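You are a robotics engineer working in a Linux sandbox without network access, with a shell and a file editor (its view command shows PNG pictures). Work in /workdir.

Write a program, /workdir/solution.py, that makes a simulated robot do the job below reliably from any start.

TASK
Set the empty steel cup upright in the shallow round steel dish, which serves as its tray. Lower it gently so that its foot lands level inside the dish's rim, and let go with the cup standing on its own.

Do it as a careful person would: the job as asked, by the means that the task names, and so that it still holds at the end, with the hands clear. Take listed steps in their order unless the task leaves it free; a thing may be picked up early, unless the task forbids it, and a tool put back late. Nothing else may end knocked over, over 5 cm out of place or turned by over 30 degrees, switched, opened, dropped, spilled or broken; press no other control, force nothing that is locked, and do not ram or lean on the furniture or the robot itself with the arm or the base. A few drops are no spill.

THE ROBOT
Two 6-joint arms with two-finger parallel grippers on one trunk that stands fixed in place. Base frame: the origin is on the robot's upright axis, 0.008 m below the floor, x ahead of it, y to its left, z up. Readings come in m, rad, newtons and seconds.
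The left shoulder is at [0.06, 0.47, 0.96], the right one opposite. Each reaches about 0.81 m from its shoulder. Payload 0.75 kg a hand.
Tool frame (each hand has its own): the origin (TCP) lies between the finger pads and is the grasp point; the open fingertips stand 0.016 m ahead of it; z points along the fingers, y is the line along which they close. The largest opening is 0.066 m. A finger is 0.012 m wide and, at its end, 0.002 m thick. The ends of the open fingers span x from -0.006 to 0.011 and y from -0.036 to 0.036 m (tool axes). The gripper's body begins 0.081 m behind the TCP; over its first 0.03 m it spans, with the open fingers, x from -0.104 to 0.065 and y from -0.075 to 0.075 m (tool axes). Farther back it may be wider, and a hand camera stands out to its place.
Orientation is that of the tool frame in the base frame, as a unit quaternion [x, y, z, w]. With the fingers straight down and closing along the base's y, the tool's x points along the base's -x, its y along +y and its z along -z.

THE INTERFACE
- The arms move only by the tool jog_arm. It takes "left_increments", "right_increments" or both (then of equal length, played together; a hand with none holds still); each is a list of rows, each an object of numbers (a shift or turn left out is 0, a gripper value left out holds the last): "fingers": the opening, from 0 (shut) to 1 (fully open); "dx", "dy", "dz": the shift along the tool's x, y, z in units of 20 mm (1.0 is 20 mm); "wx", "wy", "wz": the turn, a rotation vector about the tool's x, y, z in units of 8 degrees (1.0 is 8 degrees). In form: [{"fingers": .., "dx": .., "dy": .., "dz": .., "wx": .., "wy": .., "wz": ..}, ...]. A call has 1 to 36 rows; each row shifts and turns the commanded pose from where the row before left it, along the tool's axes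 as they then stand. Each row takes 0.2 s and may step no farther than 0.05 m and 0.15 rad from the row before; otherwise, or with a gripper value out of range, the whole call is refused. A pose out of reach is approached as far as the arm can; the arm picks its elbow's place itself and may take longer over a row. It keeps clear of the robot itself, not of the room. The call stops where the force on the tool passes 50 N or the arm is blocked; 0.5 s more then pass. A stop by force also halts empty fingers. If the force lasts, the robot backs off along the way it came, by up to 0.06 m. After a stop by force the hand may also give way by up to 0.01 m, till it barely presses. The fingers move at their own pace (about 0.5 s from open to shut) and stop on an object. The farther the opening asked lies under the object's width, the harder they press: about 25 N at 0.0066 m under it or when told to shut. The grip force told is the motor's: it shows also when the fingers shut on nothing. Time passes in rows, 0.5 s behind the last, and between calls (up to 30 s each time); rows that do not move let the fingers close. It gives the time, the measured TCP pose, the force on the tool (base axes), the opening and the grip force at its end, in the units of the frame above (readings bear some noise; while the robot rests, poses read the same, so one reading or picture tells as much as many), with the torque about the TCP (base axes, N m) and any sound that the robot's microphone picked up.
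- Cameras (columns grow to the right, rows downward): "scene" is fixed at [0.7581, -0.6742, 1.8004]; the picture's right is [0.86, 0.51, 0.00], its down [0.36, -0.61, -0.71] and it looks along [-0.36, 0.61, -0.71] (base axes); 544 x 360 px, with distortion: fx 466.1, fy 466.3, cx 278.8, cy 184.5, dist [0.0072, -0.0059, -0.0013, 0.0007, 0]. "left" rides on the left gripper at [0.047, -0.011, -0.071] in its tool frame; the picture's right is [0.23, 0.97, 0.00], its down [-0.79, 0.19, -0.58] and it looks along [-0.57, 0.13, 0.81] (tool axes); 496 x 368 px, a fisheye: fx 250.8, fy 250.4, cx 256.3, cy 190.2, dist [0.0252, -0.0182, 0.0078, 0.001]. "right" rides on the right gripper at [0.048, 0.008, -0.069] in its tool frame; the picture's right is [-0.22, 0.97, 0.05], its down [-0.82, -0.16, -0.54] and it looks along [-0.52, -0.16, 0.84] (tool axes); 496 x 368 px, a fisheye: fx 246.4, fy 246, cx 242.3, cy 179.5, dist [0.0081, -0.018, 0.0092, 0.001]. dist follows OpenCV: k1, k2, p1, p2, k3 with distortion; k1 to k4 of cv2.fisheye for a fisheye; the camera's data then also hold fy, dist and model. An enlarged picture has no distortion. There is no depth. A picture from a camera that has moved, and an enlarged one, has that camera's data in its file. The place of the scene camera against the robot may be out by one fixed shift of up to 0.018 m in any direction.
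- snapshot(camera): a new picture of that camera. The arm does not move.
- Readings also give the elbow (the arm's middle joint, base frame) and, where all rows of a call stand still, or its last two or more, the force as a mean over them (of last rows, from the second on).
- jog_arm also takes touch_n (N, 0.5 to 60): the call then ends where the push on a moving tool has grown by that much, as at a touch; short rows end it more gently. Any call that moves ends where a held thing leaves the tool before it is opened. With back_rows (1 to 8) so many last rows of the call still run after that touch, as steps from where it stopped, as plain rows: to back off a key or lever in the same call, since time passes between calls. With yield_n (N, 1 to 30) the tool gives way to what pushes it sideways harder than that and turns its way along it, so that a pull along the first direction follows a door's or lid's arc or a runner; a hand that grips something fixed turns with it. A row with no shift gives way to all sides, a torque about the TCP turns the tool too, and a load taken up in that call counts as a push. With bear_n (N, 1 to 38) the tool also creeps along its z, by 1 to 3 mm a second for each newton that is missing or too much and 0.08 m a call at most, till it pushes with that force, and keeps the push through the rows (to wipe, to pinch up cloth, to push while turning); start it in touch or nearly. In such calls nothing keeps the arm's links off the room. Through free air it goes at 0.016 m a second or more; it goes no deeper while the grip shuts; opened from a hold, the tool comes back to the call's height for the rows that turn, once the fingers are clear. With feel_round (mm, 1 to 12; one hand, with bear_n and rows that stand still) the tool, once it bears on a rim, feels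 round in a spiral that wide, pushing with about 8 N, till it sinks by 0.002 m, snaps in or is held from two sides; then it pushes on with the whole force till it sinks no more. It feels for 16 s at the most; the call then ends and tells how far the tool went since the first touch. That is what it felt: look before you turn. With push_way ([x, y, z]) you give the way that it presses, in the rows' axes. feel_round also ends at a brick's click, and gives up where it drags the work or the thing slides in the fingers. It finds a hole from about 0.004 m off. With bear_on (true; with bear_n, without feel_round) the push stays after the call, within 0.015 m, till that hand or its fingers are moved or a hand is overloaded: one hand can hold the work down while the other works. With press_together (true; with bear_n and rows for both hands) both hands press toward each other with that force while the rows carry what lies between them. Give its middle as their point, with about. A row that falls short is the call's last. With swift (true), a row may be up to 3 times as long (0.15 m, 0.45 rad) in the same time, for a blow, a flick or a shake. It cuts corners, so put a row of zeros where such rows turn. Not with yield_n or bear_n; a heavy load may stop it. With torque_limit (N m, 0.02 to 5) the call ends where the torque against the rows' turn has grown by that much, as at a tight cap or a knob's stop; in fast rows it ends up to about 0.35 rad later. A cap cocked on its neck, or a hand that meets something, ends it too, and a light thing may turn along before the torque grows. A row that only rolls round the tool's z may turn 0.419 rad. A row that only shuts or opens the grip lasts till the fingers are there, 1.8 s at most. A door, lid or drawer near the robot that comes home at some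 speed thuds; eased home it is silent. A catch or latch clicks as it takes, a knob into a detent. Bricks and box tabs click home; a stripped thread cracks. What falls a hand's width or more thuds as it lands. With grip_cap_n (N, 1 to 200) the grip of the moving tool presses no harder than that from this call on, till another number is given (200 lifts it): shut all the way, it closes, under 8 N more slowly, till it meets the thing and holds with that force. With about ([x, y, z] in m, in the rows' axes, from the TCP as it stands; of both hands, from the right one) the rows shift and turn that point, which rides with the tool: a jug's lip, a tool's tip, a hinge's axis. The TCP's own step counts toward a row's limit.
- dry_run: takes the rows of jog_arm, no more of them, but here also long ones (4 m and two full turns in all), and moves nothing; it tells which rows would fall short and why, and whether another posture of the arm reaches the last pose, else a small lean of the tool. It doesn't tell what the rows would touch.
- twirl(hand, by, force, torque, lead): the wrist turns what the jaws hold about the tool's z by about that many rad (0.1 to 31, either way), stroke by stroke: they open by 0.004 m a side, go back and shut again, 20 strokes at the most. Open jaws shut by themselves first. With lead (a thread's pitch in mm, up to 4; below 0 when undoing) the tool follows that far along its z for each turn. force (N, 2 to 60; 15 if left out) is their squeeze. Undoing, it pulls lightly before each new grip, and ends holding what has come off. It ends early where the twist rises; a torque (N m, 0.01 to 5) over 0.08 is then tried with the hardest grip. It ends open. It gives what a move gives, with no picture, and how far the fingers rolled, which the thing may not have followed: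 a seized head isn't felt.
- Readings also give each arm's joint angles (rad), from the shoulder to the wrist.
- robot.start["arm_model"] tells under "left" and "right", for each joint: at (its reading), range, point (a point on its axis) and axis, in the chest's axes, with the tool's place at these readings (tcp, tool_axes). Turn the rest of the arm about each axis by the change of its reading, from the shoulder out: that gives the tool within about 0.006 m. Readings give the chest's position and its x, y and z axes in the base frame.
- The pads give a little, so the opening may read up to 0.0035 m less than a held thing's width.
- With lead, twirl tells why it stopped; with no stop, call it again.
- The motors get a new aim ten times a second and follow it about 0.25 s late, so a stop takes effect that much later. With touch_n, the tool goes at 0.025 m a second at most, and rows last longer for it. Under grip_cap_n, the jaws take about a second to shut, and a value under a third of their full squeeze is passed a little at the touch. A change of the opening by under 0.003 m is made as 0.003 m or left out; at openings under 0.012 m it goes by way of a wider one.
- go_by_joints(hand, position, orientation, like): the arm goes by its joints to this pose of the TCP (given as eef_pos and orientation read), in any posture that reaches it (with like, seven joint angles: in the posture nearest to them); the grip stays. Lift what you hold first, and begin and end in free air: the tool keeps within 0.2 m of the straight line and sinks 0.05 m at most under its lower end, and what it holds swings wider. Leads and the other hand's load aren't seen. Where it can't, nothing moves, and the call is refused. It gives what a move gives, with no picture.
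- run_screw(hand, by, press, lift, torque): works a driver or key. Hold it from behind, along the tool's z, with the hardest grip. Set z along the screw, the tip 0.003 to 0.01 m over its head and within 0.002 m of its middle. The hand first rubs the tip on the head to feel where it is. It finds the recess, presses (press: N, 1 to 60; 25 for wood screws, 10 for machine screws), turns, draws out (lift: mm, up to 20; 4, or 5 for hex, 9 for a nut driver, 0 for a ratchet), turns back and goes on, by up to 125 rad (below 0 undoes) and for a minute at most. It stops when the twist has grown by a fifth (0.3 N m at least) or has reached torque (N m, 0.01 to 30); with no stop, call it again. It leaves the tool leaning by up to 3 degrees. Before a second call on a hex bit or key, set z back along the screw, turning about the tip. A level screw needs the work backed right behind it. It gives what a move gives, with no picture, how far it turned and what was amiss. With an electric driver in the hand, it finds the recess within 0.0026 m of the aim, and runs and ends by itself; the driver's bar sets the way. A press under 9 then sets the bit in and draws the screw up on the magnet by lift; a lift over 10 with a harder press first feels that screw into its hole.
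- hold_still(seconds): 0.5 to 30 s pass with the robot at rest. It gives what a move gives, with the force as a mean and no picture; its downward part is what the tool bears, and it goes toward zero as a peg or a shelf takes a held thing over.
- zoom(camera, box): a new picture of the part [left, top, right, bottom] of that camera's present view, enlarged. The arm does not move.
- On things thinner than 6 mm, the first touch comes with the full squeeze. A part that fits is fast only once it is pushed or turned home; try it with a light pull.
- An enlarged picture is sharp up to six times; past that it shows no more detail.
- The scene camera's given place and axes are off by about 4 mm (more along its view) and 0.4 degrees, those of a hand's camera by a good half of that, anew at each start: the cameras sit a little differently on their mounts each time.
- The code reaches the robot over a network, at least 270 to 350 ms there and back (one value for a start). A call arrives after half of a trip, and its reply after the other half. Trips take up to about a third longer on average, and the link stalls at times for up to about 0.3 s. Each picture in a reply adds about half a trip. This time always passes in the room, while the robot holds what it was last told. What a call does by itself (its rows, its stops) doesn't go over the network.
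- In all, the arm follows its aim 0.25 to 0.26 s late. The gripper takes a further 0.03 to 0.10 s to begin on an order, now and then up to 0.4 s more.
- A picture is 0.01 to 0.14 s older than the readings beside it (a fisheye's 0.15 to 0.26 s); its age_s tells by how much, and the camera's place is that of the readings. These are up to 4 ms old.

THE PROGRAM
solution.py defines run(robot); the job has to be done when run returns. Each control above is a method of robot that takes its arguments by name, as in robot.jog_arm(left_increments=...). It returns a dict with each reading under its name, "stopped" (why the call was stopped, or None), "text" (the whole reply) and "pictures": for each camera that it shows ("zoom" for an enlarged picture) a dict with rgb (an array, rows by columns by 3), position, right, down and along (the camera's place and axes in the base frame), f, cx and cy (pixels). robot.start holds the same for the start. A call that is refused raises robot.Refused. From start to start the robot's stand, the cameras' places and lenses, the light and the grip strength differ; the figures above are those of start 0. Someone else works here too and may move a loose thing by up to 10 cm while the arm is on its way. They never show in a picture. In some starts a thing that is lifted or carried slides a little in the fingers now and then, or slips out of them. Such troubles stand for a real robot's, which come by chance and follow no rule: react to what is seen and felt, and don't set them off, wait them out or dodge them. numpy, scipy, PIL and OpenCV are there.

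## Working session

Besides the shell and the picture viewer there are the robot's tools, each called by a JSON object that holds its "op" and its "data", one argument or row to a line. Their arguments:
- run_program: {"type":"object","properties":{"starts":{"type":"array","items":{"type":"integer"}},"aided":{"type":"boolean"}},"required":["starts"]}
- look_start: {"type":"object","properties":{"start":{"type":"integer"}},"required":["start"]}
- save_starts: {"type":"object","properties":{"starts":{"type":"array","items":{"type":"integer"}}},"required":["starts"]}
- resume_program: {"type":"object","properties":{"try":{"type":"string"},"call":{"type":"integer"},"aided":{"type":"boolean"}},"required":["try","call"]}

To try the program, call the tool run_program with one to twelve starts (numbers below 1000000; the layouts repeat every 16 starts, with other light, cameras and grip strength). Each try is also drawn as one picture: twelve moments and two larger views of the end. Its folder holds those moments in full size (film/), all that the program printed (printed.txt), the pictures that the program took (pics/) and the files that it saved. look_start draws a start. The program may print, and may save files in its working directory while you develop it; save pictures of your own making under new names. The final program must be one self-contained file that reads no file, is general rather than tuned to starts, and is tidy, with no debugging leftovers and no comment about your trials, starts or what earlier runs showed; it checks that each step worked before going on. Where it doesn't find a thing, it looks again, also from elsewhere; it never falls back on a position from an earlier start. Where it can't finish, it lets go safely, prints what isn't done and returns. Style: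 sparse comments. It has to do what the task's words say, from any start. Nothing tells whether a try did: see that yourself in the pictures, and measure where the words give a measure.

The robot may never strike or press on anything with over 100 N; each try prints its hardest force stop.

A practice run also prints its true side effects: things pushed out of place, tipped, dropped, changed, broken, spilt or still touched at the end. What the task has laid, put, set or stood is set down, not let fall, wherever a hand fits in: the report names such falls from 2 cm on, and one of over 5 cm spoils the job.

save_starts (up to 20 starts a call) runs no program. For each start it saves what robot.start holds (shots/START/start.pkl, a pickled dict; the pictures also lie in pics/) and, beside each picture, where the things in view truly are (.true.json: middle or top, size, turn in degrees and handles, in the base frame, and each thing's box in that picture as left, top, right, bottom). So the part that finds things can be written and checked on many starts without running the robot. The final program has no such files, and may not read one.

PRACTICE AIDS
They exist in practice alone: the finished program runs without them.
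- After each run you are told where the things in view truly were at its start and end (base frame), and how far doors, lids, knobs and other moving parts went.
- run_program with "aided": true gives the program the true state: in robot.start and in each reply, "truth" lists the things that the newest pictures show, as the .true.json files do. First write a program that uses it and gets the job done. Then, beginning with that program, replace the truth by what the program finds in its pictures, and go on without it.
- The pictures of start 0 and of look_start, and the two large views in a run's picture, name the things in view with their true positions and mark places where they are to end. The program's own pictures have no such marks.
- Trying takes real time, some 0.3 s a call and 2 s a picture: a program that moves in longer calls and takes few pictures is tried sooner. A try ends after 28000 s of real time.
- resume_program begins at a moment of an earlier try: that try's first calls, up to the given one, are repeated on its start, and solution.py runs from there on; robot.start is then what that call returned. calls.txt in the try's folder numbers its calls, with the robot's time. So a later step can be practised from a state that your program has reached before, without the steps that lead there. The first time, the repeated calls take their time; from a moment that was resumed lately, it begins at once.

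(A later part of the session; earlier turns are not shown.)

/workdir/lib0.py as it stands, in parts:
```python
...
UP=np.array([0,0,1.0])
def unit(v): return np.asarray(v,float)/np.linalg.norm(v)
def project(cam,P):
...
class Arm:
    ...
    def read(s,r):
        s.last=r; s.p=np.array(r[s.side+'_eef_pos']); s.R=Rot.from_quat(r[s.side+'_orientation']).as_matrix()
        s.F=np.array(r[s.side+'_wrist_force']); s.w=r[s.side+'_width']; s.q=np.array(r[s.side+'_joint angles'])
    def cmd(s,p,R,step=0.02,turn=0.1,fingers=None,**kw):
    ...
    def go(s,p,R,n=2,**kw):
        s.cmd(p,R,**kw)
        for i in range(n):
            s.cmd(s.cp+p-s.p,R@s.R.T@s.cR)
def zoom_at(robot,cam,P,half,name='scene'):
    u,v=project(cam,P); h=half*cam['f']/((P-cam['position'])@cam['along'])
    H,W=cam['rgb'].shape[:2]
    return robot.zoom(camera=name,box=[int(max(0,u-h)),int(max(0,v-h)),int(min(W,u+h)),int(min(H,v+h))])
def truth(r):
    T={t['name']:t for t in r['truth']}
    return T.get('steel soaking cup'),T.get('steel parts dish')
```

{"op": "run_program", "data": {
  "starts": [10],
  "aided": true
}}

```text
start 10: the program ran to its end; ended at 23 s after 20 calls; force stops 0; side effects: none; picture: runs/003_start10/film.png
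truly, at the start (base frame, m): steel soaking cup middle [0.384, -0.154, 0.896], turned -100.0 degrees; steel parts dish middle [0.405, -0.016, 0.868], turned -90.0 degrees; router bit holder middle [0.633, -0.104, 0.877], turned -33.0 degrees; yellow pencil middle [0.584, -0.393, 0.863], turned 21.0 degrees; round-over router bit middle [0.652, -0.116, 0.874], turned -33.0 degrees; red click pen middle [0.645, -0.392, 0.867], turned 164.0 degrees; sheet of notes middle [0.659, -0.423, 0.86], its own corners [[0.553, -0.291, 0.86], [0.505, -0.493, 0.86], [0.766, -0.555, 0.86], [0.814, -0.353, 0.86]], 100% lying open; screwdriver chuck middle [0.709, -0.149, 0.877], turned to 0.0 degrees (shut 0.0, open 360.0)
truly, at the end (base frame, m): steel soaking cup middle [0.384, -0.154, 0.896], turned -100.0 degrees; steel parts dish middle [0.405, -0.016, 0.868], turned -90.0 degrees; yellow pencil middle [0.584, -0.393, 0.863], turned 21.0 degrees; pen button middle [0.647, -0.328, 0.865], slid to -0.0 (shut 0.0, open 0.005); red click pen middle [0.645, -0.392, 0.867], turned 164.0 degrees; router bit holder middle [0.633, -0.104, 0.877], turned -33.0 degrees; knurled collet nut middle [0.648, -0.114, 0.874], turned to 0.0 degrees (shut 0.0, open 180.0); round-over router bit middle [0.652, -0.116, 0.874], turned -33.0 degrees; right bench drawer middle [0.488, -0.43, 0.703], slid to 0.0253 (shut 0.0, open 0.365); sheet of notes middle [0.659, -0.423, 0.86], its own corners [[0.553, -0.291, 0.86], [0.505, -0.493, 0.86], [0.766, -0.555, 0.86], [0.814, -0.353, 0.86]], 100% lying open; torque setting sleeve middle [0.719, -0.193, 0.877], turned to 0.0 degrees (shut 0.0, open 1800.0); torque screwdriver middle [0.733, -0.258, 0.877], turned 102.0 degrees; screwdriver chuck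 middle [0.709, -0.149, 0.877], turned to 0.0 degrees (shut 0.0, open 360.0); ground bar board middle [0.591, -0.645, 0.878], turned -99.0 degrees
truly, parts that move: screwdriver chuck turns from 0 (shut) to 360 (open) degrees: 0 at the start, 0 to 0 on the way, 0 at the end; right bench drawer slides from 0 (shut) to 365 (open) mm: 25.3 at the start, 25.3 to 25.3 on the way, 25.3 at the end; torque setting sleeve turns from 0 (shut) to 1800 (open) degrees: 0 at the start, 0 to 0 on the way, 0 at the end; pen button slides from 0 (shut) to 5 (open) mm: -0 at the start, -0 to -0 on the way, -0 at the end; knurled collet nut turns from 0 (shut) to 180 (open) degrees: 0 at the start, 0 to 0 on the way, 0 at the end
[ 0.4302 -0.2699  0.9293] [0.496 0.276 0.    1.646 0.002 1.22  1.627] 0.0
[ 0.4305 -0.2699  0.9296] [0.496 0.276 0.    1.644 0.002 1.22  1.628] 0.066
[ 0.4296 -0.2701  0.9297] [0.496 0.276 0.    1.644 0.    1.223 0.052] 0.0
[ 0.4296 -0.2701  0.9298] [0.496 0.276 0.    1.644 0.    1.223 0.051] 0.0201
```

```bash
cd /workdir; python3 -c "
from lib0 import *
import glob
L=pickle.load(open(sorted(glob.glob('runs/*/log.pkl'))[-1],'rb'))
ims=[]
for i,(p,R,c,h) in enumerate(L):
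    im=c['rgb'][...,::-1].copy(); im=(255*(im/255)**0.6).astype('u1')
    for a in range(-3,4):
        for b in range(-8,3):
            u=project(c,p+R[:,0 if i<2 else 1]*a*.01+R[:,2]*b*.01); cv2.circle(im,tuple(np.int32(u)),2 if (a,b)==(0,0) else 1,(0,0,255) if a>0 else (255,255,0),-1)
    ims.append(im)
hs=[cv2.resize(L[i][3]['rgb'][...,::-1],(482,358)) for i in (2,3)]
cv2.imwrite('v/a.png',np.vstack([np.hstack(ims[:2]+hs[:1]),np.hstack(ims[2:]+hs[1:])]))
"
```

```text
(no output)
```

View /workdir/v/a.png

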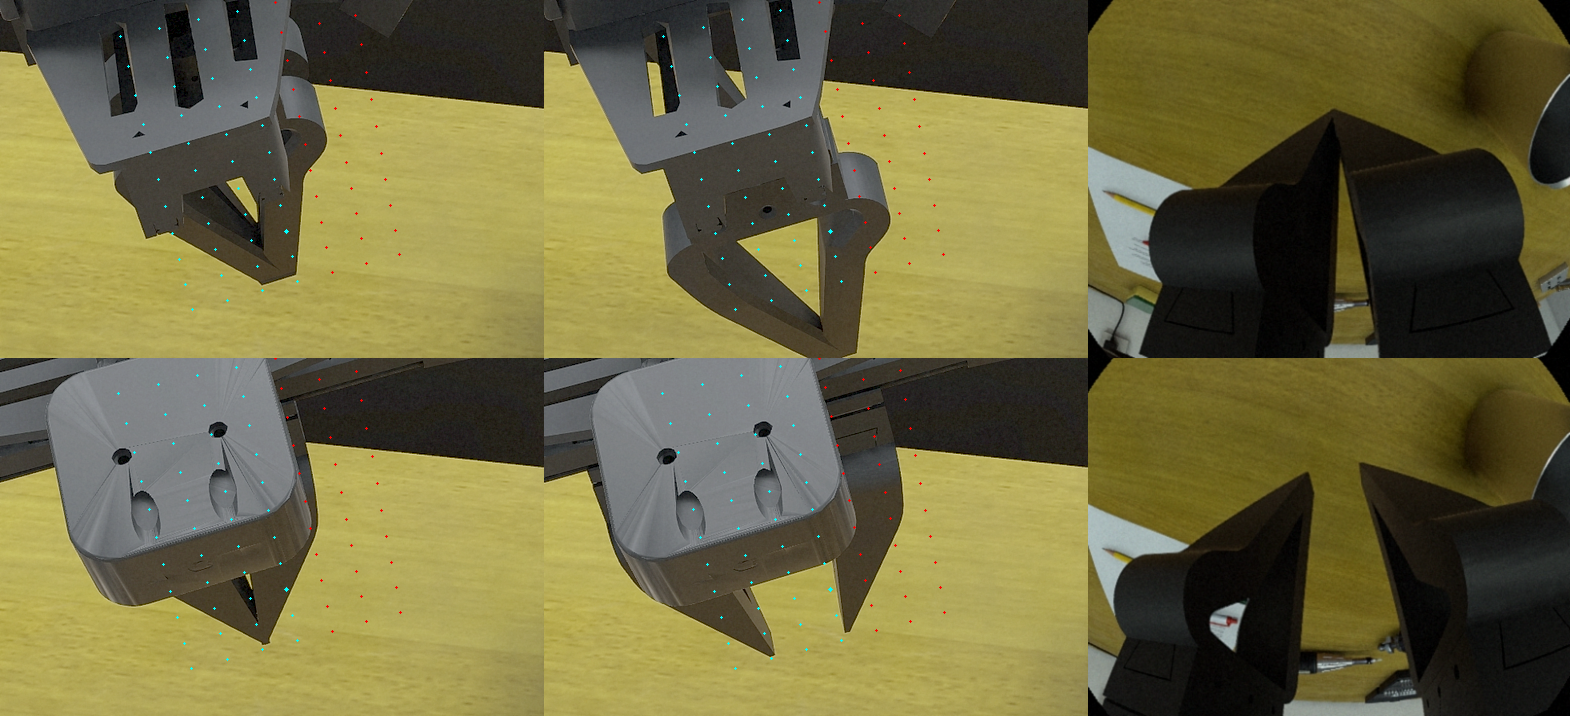

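```bash
cd /workdir; cat >> lib0.py <<'EOF'
def frame(heading,tilt):
    h=np.array([np.cos(heading),np.sin(heading),0]); z=np.sin(tilt)*h-np.cos(tilt)*UP; y=np.cross(UP,h)
    return np.column_stack([np.cross(y,z),y,z])
SH={'left':np.array([.06,.47,.96]),'right':np.array([.06,-.47,.96])}
def pinch(side,rim,R,tilt,s,depth,ahead):
    d=rim-SH[side]; hd=np.arctan2(d[1],d[0])-s*np.arcsin(R/np.hypot(*d[:2])); F=frame(hd,tilt)
    h=np.cross(F[:,1],UP)
    tip=rim-s*F[:,1]*np.sqrt(R*R-0.5*ahead**2)+h*ahead-depth*UP
    return tip-0.016*F[:,2],F
def reach(side,p,F): return np.linalg.norm(p-0.2*F[:,2]-SH[side])
EOF
cat lib0.py > solution.py; cat >> solution.py <<'EOF'
def run(robot):
    cam=robot.start['pictures']['scene']; log=[]
    cup,dish=truth(robot.start)
    def geo():
        return np.array([*cup['centre'][:2],cup['foot_top_z'][1]]),np.array([*dish['centre'][:2],cup['foot_top_z'][1]+0.002])
    rim,goal=geo(); R=cup['size'][1]/2-0.001; H=cup['size'][2]
    best=None
    for side in SH:
        for t in range(0,80,5):
            if all(reach(side,*pinch(side,c+0.03*UP,R,np.radians(t),1,0.02,0))<0.585 for c in (rim,goal)):
                if best is None or t<best[0]: best=(t,side)
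                break
    t,side=best or (65,'right'); tilt=np.radians(t); a=Arm(robot,side)
    y=pinch(side,goal,R,tilt,1,0,0)[1][:,1]; s=1 if y@(cam['position']-goal)>0 else -1
    depth=np.interp(t,[0,30,60],[0.025,0.02,0.012]); ahead=min(0.018,0.5*depth*np.tan(tilt))
    print('plan',side,t,s,depth,ahead)
    def rec(tag):
        nonlocal cup,dish
        r=robot.snapshot(camera='scene'); c,d=truth(r); cup=c or cup; dish=d or dish
        e=dict(tag=tag,side=side,p=a.p,R=a.R,w=a.w,q=a.q,cup=cup,dish=dish,scene=r['pictures']['scene'],reading={k:v for k,v in a.last.items() if k not in('pictures','truth')})
        e['zc']=zoom_at(robot,cam,np.array(cup['centre']),0.07)['pictures']['zoom']
        if tag in('start','pre','lift'): e['zd']=zoom_at(robot,cam,np.array(dish['centre']),0.06)['pictures']['zoom']
        e['hand']=robot.snapshot(camera=side)['pictures'][side]
        log.append(e)
        print(tag,a.p,'F',a.F,'w',a.w,'cup',cup['centre'],cup['tilt'],cup['foot_top_z'],'dish',dish['centre'],'inhand',a.R.T@(np.array(cup['centre'])-a.p))
    rec('start')
    p,F=pinch(side,rim,R,tilt,s,depth,ahead)
    a.go(p+0.08*UP-0.04*F[:,2],F,n=1); rec('look')
    rim,goal=geo(); p,F=pinch(side,rim,R,tilt,s,depth,ahead)
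    a.go(p+0.04*UP,F,n=1); rec('pre')
    rim,goal=geo(); p,F=pinch(side,rim,R,tilt,s,depth,ahead)
    a.go(p+0.04*UP,F,n=0,fingers=0.6)
    a.go(p,F,n=2,step=0.005); rec('down')
    a.read(robot.jog_arm(**{side+'_increments':[{'fingers':f} for f in (.45,.3,.2,.1,0,0)]})); rec('shut')
    a.go(p+0.03*UP,F,n=1,step=0.005); rec('lift')
    goal[:2]=dish['centre'][:2]
    p,F=pinch(side,goal,R,tilt,s,depth,ahead)
    a.go(p+0.03*UP,F,n=1,step=0.01); rec('over')
    e=np.array(dish['centre'])-cup['centre']; e[2]=0; p=p+e
    a.go(p+0.03*UP,F,n=1,step=0.01); rec('over2')
    for i in range(14):
        gap=cup['foot_top_z'][0]-dish['foot_top_z'][0]
        e=np.array(dish['centre'])-cup['centre']; e[2]=0
        z0=cup['centre'][2]
        a.cmd(a.cp+0.5*e*(gap>0.006)-UP*(0.006 if gap>0.012 else 0.002),a.cR,step=0.002)
        c,d=truth(robot.zoom(camera='scene',box=[0,0,544,360])) ; cup=c or cup; dish=d or dish
        print(' ',a.p,a.F,cup['centre'],cup['tilt'],cup['foot_top_z'],dish['centre'])
        if gap<0.006 and z0==cup['centre'][2]: break
    rec('landed')
    a.read(robot.jog_arm(**{side+'_increments':[{'fingers':f} for f in (.1,.2,.3,.4,.4)]})); rec('open')
    a.cmd(a.cp+0.04*UP-0.01*F[:,2],a.cR,step=0.005)
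    a.cmd(a.cp+0.02*UP-0.12*np.cross(F[:,1],UP),a.cR); rec('end')
    pickle.dump(log,open('log.pkl','wb'))
EOF
```

```text
(no output)
```

{"op": "run_program", "data": {
  "starts": [0,6,4,12],
  "aided": true
}}

```text
start 0: the program ran to its end; ended at 62 s after 60 calls; force stops 0; side effects: none; picture: runs/004_start0/film.png
truly, at the start (base frame, m): steel soaking cup middle [0.494, -0.147, 0.98], turned -108.0 degrees; steel parts dish middle [0.511, 0.028, 0.949], turned -83.0 degrees
truly, at the end (base frame, m): steel soaking cup middle [0.511, 0.027, 0.984], turned -112.0 degrees; steel parts dish middle [0.511, 0.028, 0.949], turned -83.0 degrees; screwdriver chuck middle [0.828, -0.111, 0.959], turned to 0.0 degrees (shut 0.0, open 360.0)
truly, parts that move: screwdriver chuck turns from 0 (shut) to 360 (open) degrees: 0 at the start, 0 to 0 on the way, 0 at the end; torque setting sleeve turns from 0 (shut) to 1800 (open) degrees: 0 at the start, 0 to 0 on the way, 0 at the end; small bearing ring turns from 0 (shut) to 360 (open) degrees: 0 at the start, 0 to 0 on the way, 0 at the end; knurled collet nut turns from 0 (shut) to 180 (open) degrees: 0 at the start, 0 to 0 on the way, 0 at the end; pen button slides from 0 (shut) to 5 (open) mm: -0 at the start, -0 to -0 on the way, -0 at the end; right bench drawer slides from 0 (shut) to 393 (open) mm: 0 at the start, 0 to 0 on the way, 0 at the end; left bench drawer slides from 0 (shut) to 393 (open) mm: 52.1 at the start, 52.1 to 52.1 on the way, 52.1 at the end
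plan right 40 -1 0.017333333333333333 0.007272196803536426
start [ 0.3119 -0.1682  1.1189] F [-0.1 -0.1  0.9] w 0.0659 cup [0.494, -0.147, 0.98] 0 [0.94, 1.02] dish [0.511, 0.028, 0.949] inhand [-0.183   0.0216  0.1376]
look [ 0.4481 -0.1371  1.123 ] F [12.   9.7  4.4] w 0.0659 cup [0.494, -0.147, 0.98] 0 [0.94, 1.02] dish [0.511, 0.028, 0.949] inhand [ 0.0691 -0.0379  0.1282]
pre [ 0.4664 -0.1193  1.0536] F [1.7 2.6 6.5] w 0.0659 cup [0.494, -0.147, 0.98] 0 [0.94, 1.02] dish [0.511, 0.028, 0.949] inhand [ 0.0451 -0.0392  0.0581]
down [ 0.4663 -0.1209  1.0096] F [-8.8 -7.9 -2.5] w 0.04 cup [0.494, -0.147, 0.98] 0 [0.94, 1.02] dish [0.511, 0.028, 0.949] inhand [ 0.0157 -0.0379  0.0254]
shut [ 0.4666 -0.1213  1.0089] F [-9.3 -8.3 -0.5] w 0.0075 cup [0.487, -0.151, 0.982] 4 [0.94, 1.025] dish [0.511, 0.028, 0.949] inhand [ 0.0201 -0.0359  0.0182]
lift [ 0.468  -0.1196  1.0432] F [ 0.5 -0.9 -9.4] w 0.0075 cup [0.489, -0.15, 1.017] 4 [0.974, 1.06] dish [0.511, 0.028, 0.949] inhand [ 0.0199 -0.0367  0.0177]
over [0.4795 0.0492 1.0476] F [-5.4 -8.5  0. ] w 0.0075 cup [0.505, 0.023, 1.02] 4 [0.977, 1.063] dish [0.511, 0.028, 0.949] inhand [ 0.021  -0.0362  0.0186]
over2 [0.486  0.0546 1.0467] F [-20.8 -24.9 -11.5] w 0.0075 cup [0.512, 0.028, 1.019] 4 [0.976, 1.062] dish [0.511, 0.028, 0.949] inhand [ 0.021  -0.0369  0.0186]
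  [0.4872 0.0557 1.0312] [13.8 16.6  7.8] [0.513, 0.028, 1.003] 4 [0.96, 1.046] [0.511, 0.028, 0.949]
  [0.4872 0.056  1.0142] [22.4 28.5  7.9] [0.513, 0.029, 0.987] 4 [0.943, 1.03] [0.511, 0.028, 0.949]
  [0.4867 0.0556 1.0142] [20.5 25.8  6.9] [0.512, 0.028, 0.987] 4 [0.943, 1.03] [0.511, 0.028, 0.949]
landed [0.4867 0.0556 1.0142] F [20.5 25.8  6.9] w 0.0074 cup [0.512, 0.028, 0.987] 4 [0.943, 1.03] dish [0.511, 0.028, 0.949] inhand [ 0.0212 -0.037   0.0179]
open [0.486  0.0559 1.0094] F [24.  28.7  6.5] w 0.0264 cup [0.512, 0.027, 0.984] 0 [0.944, 1.024] dish [0.511, 0.028, 0.949] inhand [ 0.0204 -0.0385  0.0162]
end [ 0.4087 -0.0396  1.0882] F [12.2 15.9  7.4] w 0.0264 cup [0.511, 0.027, 0.984] 0 [0.944, 1.024] dish [0.511, 0.028, 0.949] inhand [-0.0257 -0.0379  0.1538]

start 6: the program ran to its end; ended at 60 s after 58 calls; force stops 0; side effects: none; picture: runs/004_start6/film.png
truly, at the start (base frame, m): steel soaking cup middle [0.551, -0.133, 1.01], turned -111.0 degrees; steel parts dish middle [0.572, 0.047, 0.98], turned -78.0 degrees; long ground wire middle [0.633, -0.712, 0.973], turned -179.0 degrees; medium ground wire middle [0.645, -0.681, 0.973], turned 177.0 degrees; short ground wire middle [0.656, -0.65, 0.973], turned 174.0 degrees
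truly, at the end (base frame, m): steel soaking cup middle [0.587, 0.074, 1.015], turned -107.0 degrees; steel parts dish middle [0.585, 0.073, 0.98], turned -84.0 degrees; router bit holder middle [0.869, 0.033, 0.988], turned -47.0 degrees; round-over router bit middle [0.886, 0.015, 0.988], turned -47.0 degrees; screwdriver chuck middle [0.897, -0.102, 0.99], turned to -0.0 degrees (shut 0.0, open 360.0)
truly, parts that move: screwdriver chuck turns from 0 (shut) to 360 (open) degrees: -0 at the start, -0 to -0 on the way, -0 at the end; torque setting sleeve turns from 0 (shut) to 1800 (open) degrees: 0 at the start, 0 to 0 on the way, 0 at the end; pen button slides from 0 (shut) to 5 (open) mm: -0 at the start, -0 to -0 on the way, -0 at the end; right bench drawer slides from 0 (shut) to 410 (open) mm: 0 at the start, 0 to 0 on the way, 0 at the end; small bearing ring turns from 0 (shut) to 360 (open) degrees: 0 at the start, 0 to 0 on the way, 0 at the end; left bench drawer slides from 0 (shut) to 410 (open) mm: 0 at the start, 0 to 0 on the way, 0 at the end; knurled collet nut turns from 0 (shut) to 180 (open) degrees: 0 at the start, 0 to 0 on the way, 0 at the end
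plan right 60 -1 0.012 0.01039230484541326
start [ 0.2427 -0.6683  1.1443] F [-0.2 -0.6 -0.7] w 0.066 cup [0.551, -0.133, 1.01] 0 [0.971, 1.05] dish [0.572, 0.047, 0.98] inhand [-0.3086  0.5341  0.1384]
look [ 0.4965 -0.1246  1.1457] F [-14.   -8.   -5.8] w 0.066 cup [0.551, -0.133, 1.01] 0 [0.971, 1.05] dish [0.572, 0.047, 0.98] inhand [ 0.0989 -0.0402  0.1003]
pre [ 0.5246 -0.1047  1.0831] F [-0.4 -0.2  4.8] w 0.066 cup [0.551, -0.133, 1.01] 0 [0.971, 1.05] dish [0.572, 0.047, 0.98] inhand [ 0.0617 -0.0381  0.0398]
down [ 0.5258 -0.1051  1.0554] F [ 6.6  6.1 22.3] w 0.0398 cup [0.552, -0.132, 1.01] 0 [0.971, 1.05] dish [0.572, 0.047, 0.98] inhand [ 0.0381 -0.0372  0.0251]
shut [ 0.5257 -0.1058  1.0506] F [-0.5 -3.  13.1] w 0.0075 cup [0.554, -0.15, 1.015] 9 [0.968, 1.062] dish [0.572, 0.047, 0.98] inhand [ 0.0325 -0.0529  0.0128]
lift [ 0.5258 -0.1033  1.0636] F [ 1.7  1.  -6.4] w 0.0055 cup [0.557, -0.138, 1.021] 10 [0.974, 1.069] dish [0.572, 0.047, 0.98] inhand [ 0.0346 -0.0469  0.0244]
over [0.5419 0.0699 1.0737] F [-20.1 -24.1  -6.4] w 0.0053 cup [0.578, 0.043, 1.033] 11 [0.986, 1.079] dish [0.58, 0.071, 0.98] inhand [ 0.0334 -0.0446  0.024 ]
over2 [0.5425 0.0895 1.0645] F [ -7.2 -10.6  -0.8] w 0.0047 cup [0.58, 0.067, 1.023] 12 [0.975, 1.071] dish [0.583, 0.078, 0.98] inhand [ 0.0315 -0.0426  0.0288]
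  [0.5418 0.092  1.0603] [12.9 14.9  8.6] [0.581, 0.067, 1.021] 13 [0.972, 1.071] [0.584, 0.077, 0.98]
  [0.5417 0.092  1.0603] [11.6 14.6  8. ] [0.581, 0.067, 1.021] 13 [0.972, 1.071] [0.584, 0.077, 0.98]
landed [0.5417 0.092  1.0603] F [11.6 14.6  8. ] w 0.0047 cup [0.581, 0.067, 1.021] 13 [0.972, 1.071] dish [0.584, 0.077, 0.98] inhand [ 0.0304 -0.0456  0.0268]
open [0.5407 0.0909 1.0628] F [-13.  -16.8  -3.9] w 0.0262 cup [0.584, 0.076, 1.015] 0 [0.975, 1.054] dish [0.585, 0.073, 0.98] inhand [ 0.032  -0.0419  0.04  ]
end [ 0.4631 -0.      1.0838] F [14.4 16.2  3.2] w 0.0262 cup [0.587, 0.074, 1.015] 0 [0.975, 1.054] dish [0.585, 0.073, 0.98] inhand [-0.0162 -0.0428  0.1532]

start 4: the program ran to its end; ended at 74 s after 72 calls; force stops 0; side effects: none; picture: runs/004_start4/film.png
truly, at the start (base frame, m): steel soaking cup middle [0.449, 0.437, 0.996], turned -93.0 degrees; steel parts dish middle [0.418, 0.609, 0.968], turned -100.0 degrees; log card middle [0.645, -0.278, 0.959], turned -81.0 degrees
truly, at the end (base frame, m): steel soaking cup middle [0.418, 0.611, 1.0], turned -69.0 degrees; steel parts dish middle [0.418, 0.609, 0.968], turned -100.0 degrees; log card middle [0.645, -0.278, 0.959], turned -81.0 degrees
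truly, parts that move: knurled collet nut turns from 0 (shut) to 180 (open) degrees: 0 at the start, 0 to 0 on the way, 0 at the end; screwdriver chuck turns from 0 (shut) to 360 (open) degrees: -0 at the start, -0 to -0 on the way, -0 at the end; torque setting sleeve turns from 0 (shut) to 1800 (open) degrees: 0 at the start, 0 to 0 on the way, 0 at the end; right bench drawer slides from 0 (shut) to 403 (open) mm: 66.7 at the start, 66.7 to 66.7 on the way, 66.7 at the end; small bearing ring turns from 0 (shut) to 360 (open) degrees: 0 at the start, 0 to 0 on the way, 0 at the end; pen button slides from 0 (shut) to 5 (open) mm: -0 at the start, -0 to -0 on the way, -0 at the end
796  0.1577]
look [0.4499 0.4719 1.1445] F [-16.9   0.  -14.2] w 0.0661 cup [0.449, 0.437, 0.996] 0 [0.959, 1.033] dish [0.418, 0.609, 0.968] inhand [ 0.0015 -0.0358  0.1483]
pre [0.449  0.4713 1.0632] F [15.9 -0.7  6.9] w 0.0661 cup [0.449, 0.437, 0.996] 0 [0.959, 1.033] dish [0.418, 0.609, 0.968] inhand [ 0.0004 -0.0343  0.0672]
down [0.4491 0.4726 1.0222] F [ 7.3 -0.4  5.5] w 0.04 cup [0.449, 0.437, 0.996] 0 [0.959, 1.033] dish [0.418, 0.609, 0.968] inhand [ 0.0003 -0.0355  0.0263]
shut [0.4494 0.4727 1.0215] F [10.5  0.5  8.3] w 0.0034 cup [0.448, 0.44, 0.996] 0 [0.959, 1.034] dish [0.418, 0.609, 0.968] inhand [ 0.0017 -0.0325  0.0258]
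lift [0.4497 0.4727 1.0507] F [ -7.1   0.5 -10.1] w 0.0031 cup [0.448, 0.441, 1.024] 3 [0.985, 1.064] dish [0.418, 0.609, 0.968] inhand [ 0.0016 -0.032   0.0264]
over [0.4022 0.642  1.0542] F [-8.7 -5.2 -9.5] w 0.0031 cup [0.413, 0.619, 1.028] 3 [0.988, 1.067] dish [0.418, 0.609, 0.968] inhand [ 0.0006 -0.0255  0.0261]
over2 [0.4074 0.6304 1.0546] F [ 0.2  0.2 -0.7] w 0.0031 cup [0.419, 0.607, 1.028] 3 [0.988, 1.067] dish [0.418, 0.609, 0.968] inhand [-0.0001 -0.0263  0.0265]
  [0.4083 0.6306 1.052 ] [6.7 2.  6.2] [0.419, 0.607, 1.025] 3 [0.986, 1.064] [0.418, 0.609, 0.968]
  [0.4077 0.6317 1.0456] [7.3 2.  6. ] [0.419, 0.608, 1.019] 3 [0.979, 1.058] [0.418, 0.609, 0.968]
  [0.4067 0.6328 1.0386] [6.7 2.9 6. ] [0.418, 0.609, 1.012] 3 [0.973, 1.051] [0.418, 0.609, 0.968]
  [0.4062 0.6326 1.0335] [5.4 3.  6.3] [0.418, 0.609, 1.007] 3 [0.968, 1.046] [0.418, 0.609, 0.968]
  [0.4064 0.6327 1.0313] [5.4 2.9 6.2] [0.418, 0.609, 1.005] 3 [0.965, 1.044] [0.418, 0.609, 0.968]
  [0.407  0.6329 1.0305] [4.3 1.4 5.6] [0.418, 0.61, 1.004] 3 [0.964, 1.043] [0.418, 0.609, 0.968]
  [0.4065 0.6329 1.029 ] [4.5 2.4 6.9] [0.418, 0.61, 1.002] 3 [0.963, 1.041] [0.418, 0.609, 0.968]
  [0.4066 0.634  1.0275] [ 7.4  4.7 10.2] [0.418, 0.61, 1.001] 2 [0.963, 1.04] [0.418, 0.609, 0.968]
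  [0.4068 0.6342 1.0268] [ 6.1  4.6 10.9] [0.418, 0.61, 1.001] 1 [0.963, 1.039] [0.418, 0.609, 0.968]
landed [0.4068 0.6342 1.0268] F [ 6.1  4.6 10.9] w 0.0031 cup [0.418, 0.61, 1.001] 1 [0.963, 1.039] dish [0.418, 0.609, 0.968] inhand [ 0.001  -0.0268  0.0257]
open [0.4062 0.6337 1.0253] F [3.7 2.2 7.5] w 0.0263 cup [0.418, 0.611, 1.0] 0 [0.963, 1.037] dish [0.418, 0.609, 0.968] inhand [-0.0003 -0.0257  0.0252]
end [0.3033 0.5815 1.0888] F [11.2  5.9  5.7] w 0.0263 cup [0.418, 0.611, 1.0] 0 [0.963, 1.037] dish [0.418, 0.609, 0.968] inhand [-0.1158 -0.0255  0.0886]

start 12: the program ran to its end; ended at 69 s after 70 calls; force stops 0; side effects: none; picture: runs/004_start12/film.png
truly, at the start (base frame, m): steel soaking cup middle [0.352, -0.166, 0.895], turned -78.0 degrees; steel parts dish middle [0.353, -0.009, 0.869], turned -105.0 degrees; router bit holder middle [0.597, -0.012, 0.878], turned -16.0 degrees; yellow pencil middle [0.578, -0.371, 0.864], turned 22.0 degrees; round-over router bit middle [0.618, -0.018, 0.875], turned -16.0 degrees; red click pen middle [0.639, -0.364, 0.868], turned 166.0 degrees; sheet of notes middle [0.656, -0.393, 0.861], its own corners [[0.538, -0.272, 0.861], [0.509, -0.478, 0.861], [0.774, -0.514, 0.861], [0.802, -0.309, 0.861]], 100% lying open
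truly, at the end (base frame, m): steel soaking cup middle [0.354, -0.009, 0.898], turned -54.0 degrees; steel parts dish middle [0.353, -0.009, 0.869], turned -105.0 degrees; router bit holder middle [0.597, -0.012, 0.878], turned -16.0 degrees; yellow pencil middle [0.578, -0.371, 0.864], turned 22.0 degrees; screwdriver chuck middle [0.679, -0.116, 0.878], turned to -0.0 degrees (shut 0.0, open 360.0); pen button middle [0.635, -0.3, 0.866], slid to -0.0 (shut 0.0, open 0.005); torque setting sleeve middle [0.693, -0.159, 0.878], turned to 0.0 degrees (shut 0.0, open 1800.0); red click pen middle [0.639, -0.364, 0.868], turned 166.0 degrees; torque screwdriver middle [0.713, -0.222, 0.878], turned 108.0 degrees
truly, parts that move: screwdriver chuck turns from 0 (shut) to 360 (open) degrees: -0 at the start, -0 to -0 on the way, -0 at the end; torque setting sleeve turns from 0 (shut) to 1800 (open) degrees: 0 at the start, 0 to 0 on the way, 0 at the end; right bench drawer slides from 0 (shut) to 364 (open) mm: 0 at the start, 0 to 0 on the way, 0 at the end; pen button slides from 0 (shut) to 5 (open) mm: -0 at the start, -0 to -0 on the way, -0 at the end; knurled collet nut turns from 0 (shut) to 180 (open) degrees: 0 at the start, 0 to 0 on the way, 0 at the end; small bearing ring turns from 0 (shut) to 360 (open) degrees: 0.2 at the start, 0.2 to 0.2 on the way, 0.2 at the end; left bench drawer slides from 0 (shut) to 364 (open) mm: 0 at the start, 0 to 0 on the way, 0 at the end
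 inhand [-0.0201  0.1268  0.2428]
look [ 0.3748 -0.189   1.0401] F [-12.1 -11.6  -7.7] w 0.0661 cup [0.352, -0.166, 0.895] 0 [0.861, 0.929] dish [0.353, -0.009, 0.869] inhand [0.0017 0.0326 0.145 ]
pre [ 0.3737 -0.1904  0.96  ] F [2.4 2.8 7.2] w 0.0661 cup [0.352, -0.166, 0.895] 0 [0.861, 0.929] dish [0.353, -0.009, 0.869] inhand [-0.      0.0328  0.0649]
down [ 0.3736 -0.1906  0.9182] F [-2.6 -3.2  3.3] w 0.04 cup [0.352, -0.166, 0.895] 0 [0.861, 0.929] dish [0.353, -0.009, 0.869] inhand [-0.0004  0.0328  0.0232]
shut [ 0.3726 -0.1912  0.917 ] F [-4.9 -3.8  3.6] w 0.0036 cup [0.348, -0.17, 0.895] 0 [0.861, 0.929] dish [0.353, -0.009, 0.869] inhand [0.004  0.0322 0.022 ]
lift [ 0.3736 -0.1921  0.9509] F [-0.1 -0.8 -8.5] w 0.0032 cup [0.351, -0.17, 0.927] 3 [0.891, 0.964] dish [0.353, -0.009, 0.869] inhand [0.002  0.0317 0.0237]
over [ 0.379  -0.0275  0.9524] F [-19.1 -26.5  -8. ] w 0.0031 cup [0.351, -0.01, 0.924] 4 [0.888, 0.961] dish [0.353, -0.009, 0.869] inhand [0.0019 0.033  0.0284]
over2 [ 0.3812 -0.0277  0.9507] F [-18.1 -25.2  -8. ] w 0.0031 cup [0.354, -0.011, 0.922] 4 [0.886, 0.959] dish [0.353, -0.009, 0.869] inhand [0.0022 0.0321 0.0285]
  [ 0.3826 -0.026   0.948 ] [5.9 8.4 6.3] [0.355, -0.009, 0.919] 4 [0.883, 0.955] [0.353, -0.009, 0.869]
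  [ 0.3826 -0.0261  0.9421] [6.8 8.2 5.2] [0.355, -0.009, 0.914] 4 [0.878, 0.95] [0.353, -0.009, 0.869]
  [ 0.3822 -0.0268  0.9334] [ 9.6 10.5  5.6] [0.354, -0.01, 0.904] 4 [0.868, 0.94] [0.353, -0.009, 0.869]
  [ 0.3814 -0.0268  0.9305] [ 8.5 11.5  4.7] [0.354, -0.01, 0.902] 4 [0.866, 0.939] [0.353, -0.009, 0.869]
  [ 0.3809 -0.0269  0.9289] [3.1 2.8 3.2] [0.354, -0.01, 0.901] 4 [0.864, 0.937] [0.353, -0.009, 0.869]
  [ 0.3816 -0.0266  0.9272] [11.6 14.1  9.2] [0.354, -0.009, 0.9] 3 [0.864, 0.935] [0.353, -0.009, 0.869]
  [ 0.3816 -0.0262  0.9266] [ 8.8 13.7  6.7] [0.354, -0.009, 0.899] 2 [0.864, 0.935] [0.353, -0.009, 0.869]
  [ 0.382  -0.026   0.9251] [17.6 20.2 11.7] [0.354, -0.008, 0.899] 1 [0.864, 0.933] [0.353, -0.009, 0.869]
landed [ 0.382  -0.026   0.9251] F [17.6 20.2 11.7] w 0.0034 cup [0.354, -0.008, 0.899] 1 [0.864, 0.933] dish [0.353, -0.009, 0.869] inhand [0.0019 0.0334 0.0259]
open [ 0.3812 -0.0267  0.9228] F [2.7 4.4 2.8] w 0.0263 cup [0.354, -0.009, 0.898] 0 [0.864, 0.932] dish [0.353, -0.009, 0.869] inhand [0.0016 0.0327 0.0245]
end [ 0.3125 -0.1229  0.984 ] F [12.4 16.6  3. ] w 0.0263 cup [0.354, -0.009, 0.898] 0 [0.864, 0.932] dish [0.353, -0.009, 0.869] inhand [-0.1184  0.0341  0.0831]
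```

```bash
cd /workdir; cat > show.py <<'EOF'
import sys,pickle,cv2,numpy as np
def fit(im,w=400,h=280):
    s=min(w/im.shape[1],h/im.shape[0]); im=cv2.resize(im,None,fx=s,fy=s,interpolation=cv2.INTER_AREA)
    o=np.zeros((h,w,3),'u1'); o[:im.shape[0],:im.shape[1]]=im[:h,:w]; return o
def sheet(ims,n=4,w=400,h=280,out='v/a.png',labels=None):
    ims=[fit(i,w,h) for i in ims]
    if labels:
        for i,l in zip(ims,labels): cv2.putText(i,str(l),(3,14),0,0.45,(0,255,0),1)
    while len(ims)%n: ims.append(ims[0]*0)
    cv2.imwrite(out,np.vstack([np.hstack(ims[i:i+n]) for i in range(0,len(ims),n)]))
EOF
python3 -c "
from show import *
ims=[];lb=[]
for s in (0,6,4,12):
    L={e['tag']:e for e in pickle.load(open(f'runs/004_start{s}/log.pkl','rb'))}
    for t,k in (('look','hand'),('down','zc'),('over2','zc'),('over2','hand')): ims.append(L[t][k]['rgb'][...,::-1]); lb.append((s,t,k))
sheet(ims,labels=lb)
"
```

```text
(no output)
```

View /workdir/v/a.png

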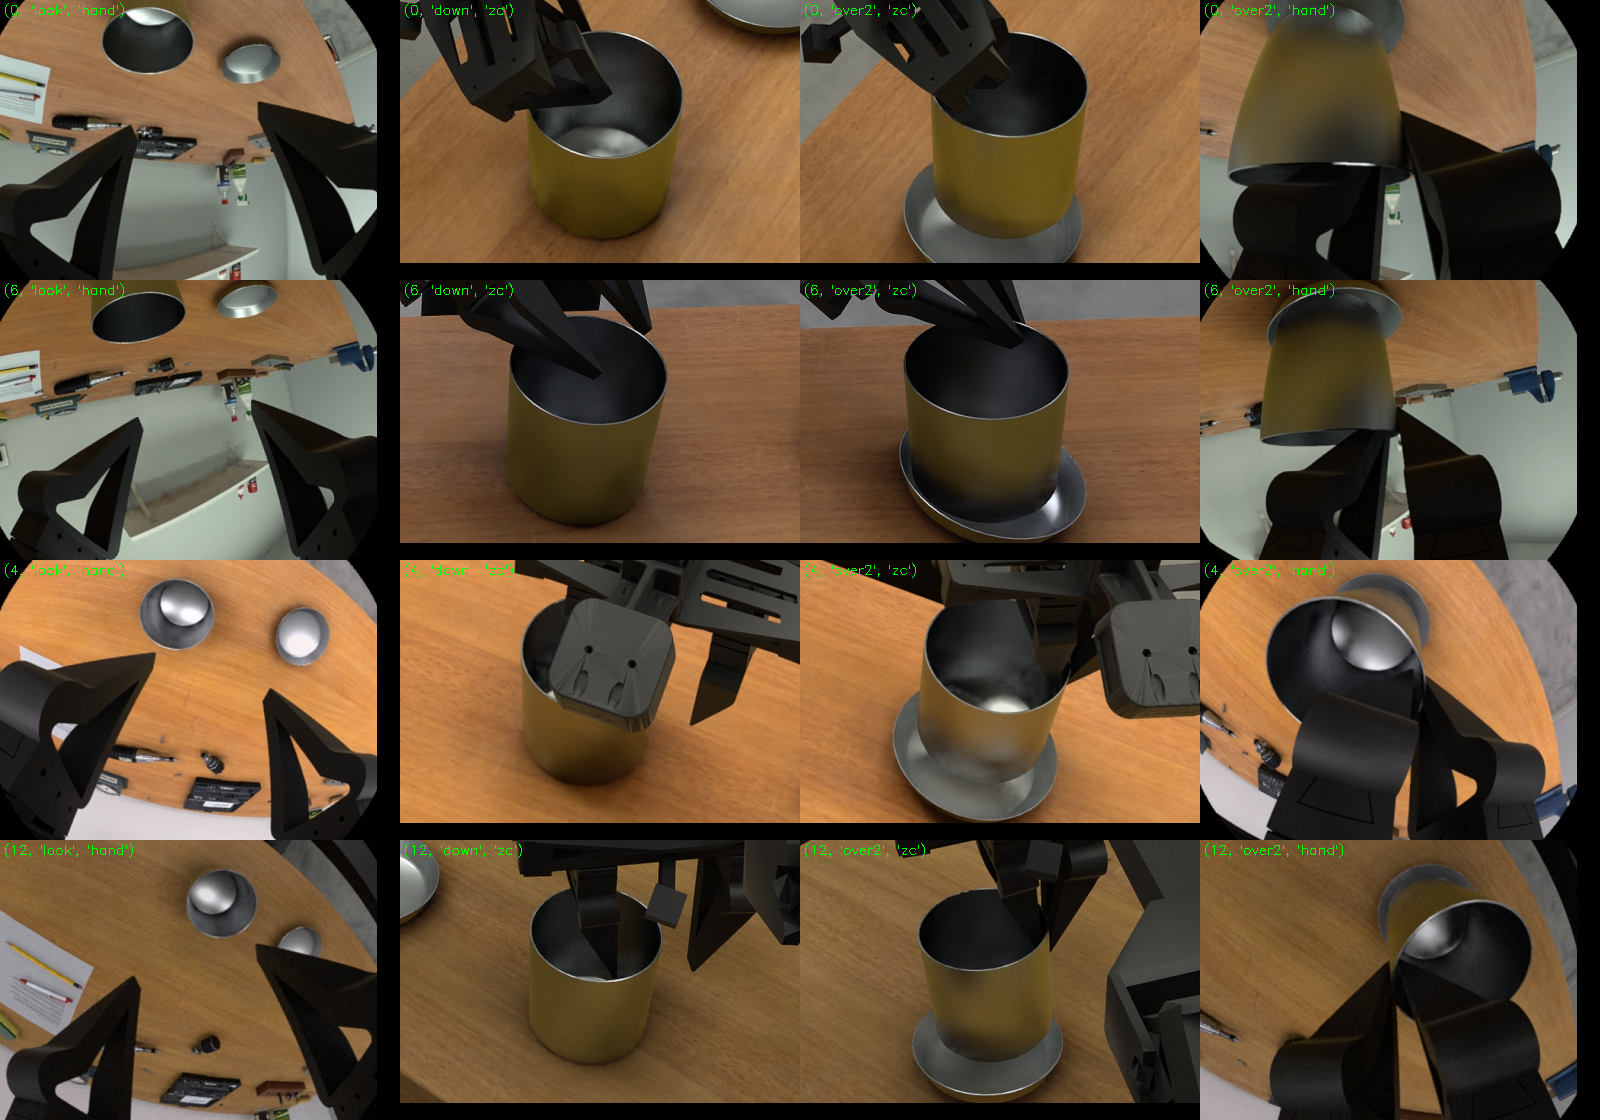

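```bash
cd /workdir; python3 -c "
from lib0 import *
from show import sheet
L=pickle.load(open('runs/003_start10/log.pkl','rb'))
ims=[]
X,Z=np.meshgrid(np.arange(-50,50,.2)/1e3,np.arange(-75,25,.2)/1e3)
def plane(c,p,R,y):
    P=p+X[...,None]*R[:,0]+Z[...,None]*R[:,2]+y*R[:,1]
    uv=project(c,P).astype('f4'); im=cv2.remap(c['rgb'][...,::-1],uv[...,0],uv[...,1],cv2.INTER_LINEAR); im=(255*(im/255)**0.45).astype('u1')
    for k in range(0,500,50): cv2.line(im,(k,0),(k,500),(255,255,0) if k!=250 else (0,0,255),1)
    for k in range(25,500,50): cv2.line(im,(0,k),(500,k),(255,255,0) if k!=375 else (0,0,255),1)
    return im
ims.append(plane(L[0][2],L[0][0],L[0][1],0))
ims.append(plane(L[1][3],L[1][0],L[1][1],-0.034))
d=pickle.load(open('shots/5/start.pkl','rb'))
ims.append(plane(d['pictures']['left'],np.array(d['left_eef_pos']),Rot.from_quat(d['left_orientation']).as_matrix(),0.034))
sheet(ims,3,500,500)
for s in range(0,20,2):
    d=pickle.load(open(f'shots/{s}/start.pkl','rb'))
    for h in ['right']:
        c=d['pictures'][h];R=Rot.from_quat(d[h+'_orientation']).as_matrix()
        print(s,h,R.T@(c['position']-d[h+'_eef_pos']),R.T@c['along'],c['f'],c['model'],d['pictures']['scene']['model'],d['pictures']['scene']['dist'][:2])
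"
```

```text
0 right [ 0.0478  0.0078 -0.0697] [-0.5193 -0.1612  0.8392] 246.4 fisheye radial [ 0.0072 -0.0059]
2 right [ 0.0469  0.0144 -0.0719] [-0.5755 -0.1779  0.7983] 254.0 fisheye radial [-0.0583 -0.0008]
4 right [ 0.0478  0.0165 -0.0747] [-0.5647 -0.1857  0.8042] 255.7 fisheye radial [-0.0473  0.0278]
6 right [ 0.0555  0.0131 -0.0735] [-0.5388 -0.1838  0.8222] 247.0 fisheye radial [ 0.0021 -0.0167]
8 right [ 0.0489  0.0111 -0.0749] [-0.6067 -0.188   0.7723] 265.0 fisheye radial [-0.0584  0.0248]
10 right [ 0.046   0.0057 -0.0695] [-0.6383 -0.1515  0.7547] 246.1 fisheye radial [-0.0617  0.0294]
12 right [ 0.0579  0.0092 -0.0754] [-0.533  -0.1694  0.8288] 259.2 fisheye radial [-0.0149 -0.0082]
14 right [ 0.0514  0.0132 -0.0702] [-0.5974 -0.134   0.7907] 243.1 fisheye radial [-0.0627  0.0275]
16 right [ 0.0481  0.0116 -0.0746] [-0.5562 -0.1134  0.8233] 251.4 fisheye radial [0.0064 0.0051]
18 right [ 0.0551  0.0135 -0.0751] [-0.6205 -0.2099  0.7557] 255.9 fisheye radial [-0.0475  0.0283]
```

View /workdir/v/a.png

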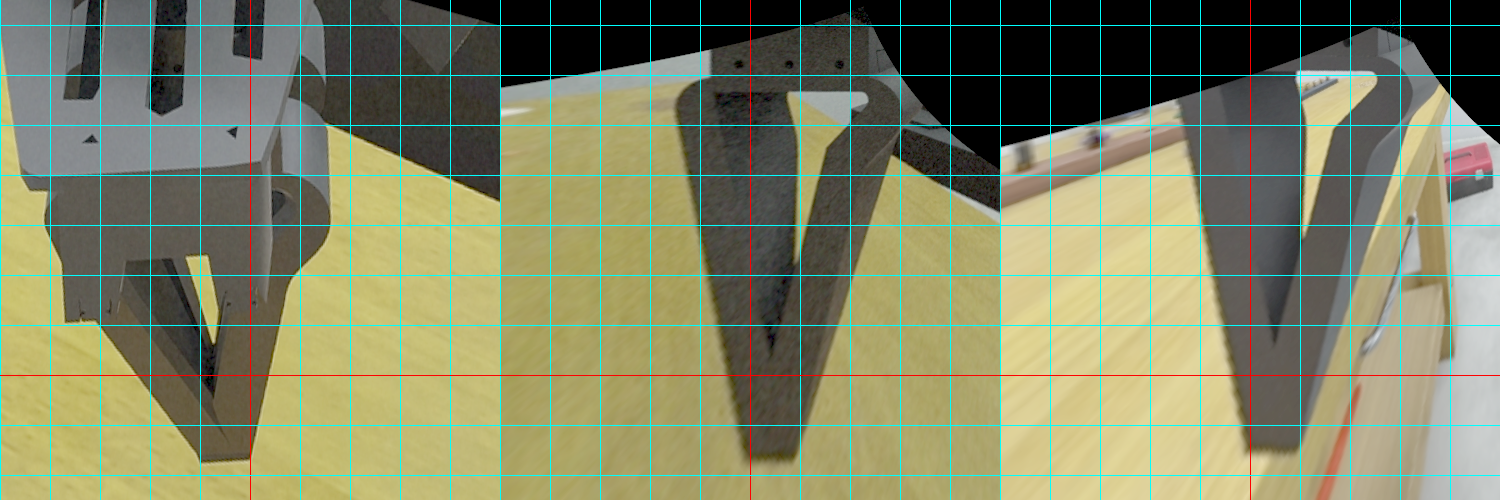

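```bash
cd /workdir; cat >> lib0.py <<'EOF'
class Kin:
    def __init__(s,start,side):
        m=start['arm_model'][side]; s.use=[i for i,a in enumerate(m['axis']) if np.linalg.norm(a)>.5]; o=np.array(start['chest position'])
        s.at=np.array(m['at'])[s.use]; s.pt=np.array(m['point'])[s.use]+o; s.ax=np.array([unit(m['axis'][i]) for i in s.use])
        s.tcp=np.array(m['tcp'])+o; s.R=Rot.from_matrix(np.array(m['tool_axes']).T).as_matrix()
    def fk(s,q):
        R=np.eye(3);t=np.zeros(3);ax=[];pt=[]
        for a,p,d in zip(s.ax,s.pt,q-s.at):
            ax.append(R@a);pt.append(R@p+t)
            r=Rot.from_rotvec(a*d).as_matrix(); t=t+R@(p-r@p); R=R@r
        p=R@s.tcp+t
        return p,R@s.R,np.vstack([np.cross(ax,p-np.array(pt)).T,np.array(ax).T])
    def ik(s,p,R,q):
        for i in range(30):
            p1,R1,J=s.fk(q); e=np.r_[p-p1,Rot.from_matrix(R@R1.T).as_rotvec()]
            if np.abs(e).max()<1e-6: break
            d=np.linalg.solve(J.T@J+1e-6*np.eye(6),J.T@e); q=q+d*min(1,.3/np.abs(d).max())
        return q
EOF
python3 -c "
from lib0 import *
d=pickle.load(open('shots/0/start.pkl','rb')); k=Kin(d,'right')
print(k.R, Rot.from_quat(d['right_orientation']).as_matrix())
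for e in pickle.load(open('runs/004_start0/log.pkl','rb'))[::2]:
    p,R,J=k.fk(e['q'][k.use]); print(p-e['p'],Rot.from_matrix(R@e['R'].T).as_rotvec())
"
cat lib0.py > solution.py; cat >> solution.py <<'EOF'
def run(robot):
    log=[]
    for side,sg in (('right',1),('left',-1)):
        a=Arm(robot,side); k=Kin(robot.start,side)
        a.go(np.array([*a.p[:2],1.17]),a.cR,n=0)
        for r,t in ((0.68,50),(0.45,15)):
            hd=sg*0.35
            a.go(SH[side]+[r*np.cos(hd),r*np.sin(hd),0.16],frame(hd,np.radians(t)),n=0)
            qc=k.ik(a.cp,a.cR,a.q[k.use]); q0=qc.copy()
            for d in [.02,.02,.02,.005,.002,0,-.01,-.01,-.01,-.01,-.01,-.01,-.02,-.002,-.002,0,.05,.002]:
                qc=qc+d*np.array([1,-1,1,1,-1,1]); p,R,_=k.fk(qc); a.cmd(p,R,step=0.04)
                log.append((side,r,d,qc-q0,a.q[k.use]-q0,a.F,a.p))
    pickle.dump(log,open('log.pkl','wb'))
EOF
```

```text
[[-1.     -0.0032 -0.0077]
 [-0.0031  1.     -0.0089]
 [ 0.0077 -0.0089 -0.9999]] [[-1.    -0.004 -0.006]
 [-0.004  1.    -0.008]
 [ 0.006 -0.008 -1.   ]]
[ 0.0002 -0.0007 -0.0001] [-0.0015  0.0011 -0.0019]
[-0.0001 -0.0002 -0.0003] [-0.0026  0.0005 -0.0003]
[-0.0001 -0.0001  0.0003] [ 0.0019 -0.0009 -0.0019]
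[ 0.0005 -0.0001 -0.0011] [-0.0001  0.0003  0.0007]
[ 0.0006 -0.0004 -0.0004] [-0.0005 -0.0001 -0.0014]
[ 0.0001 -0.0004  0.    ] [ 0.0014 -0.0009  0.0001]
```

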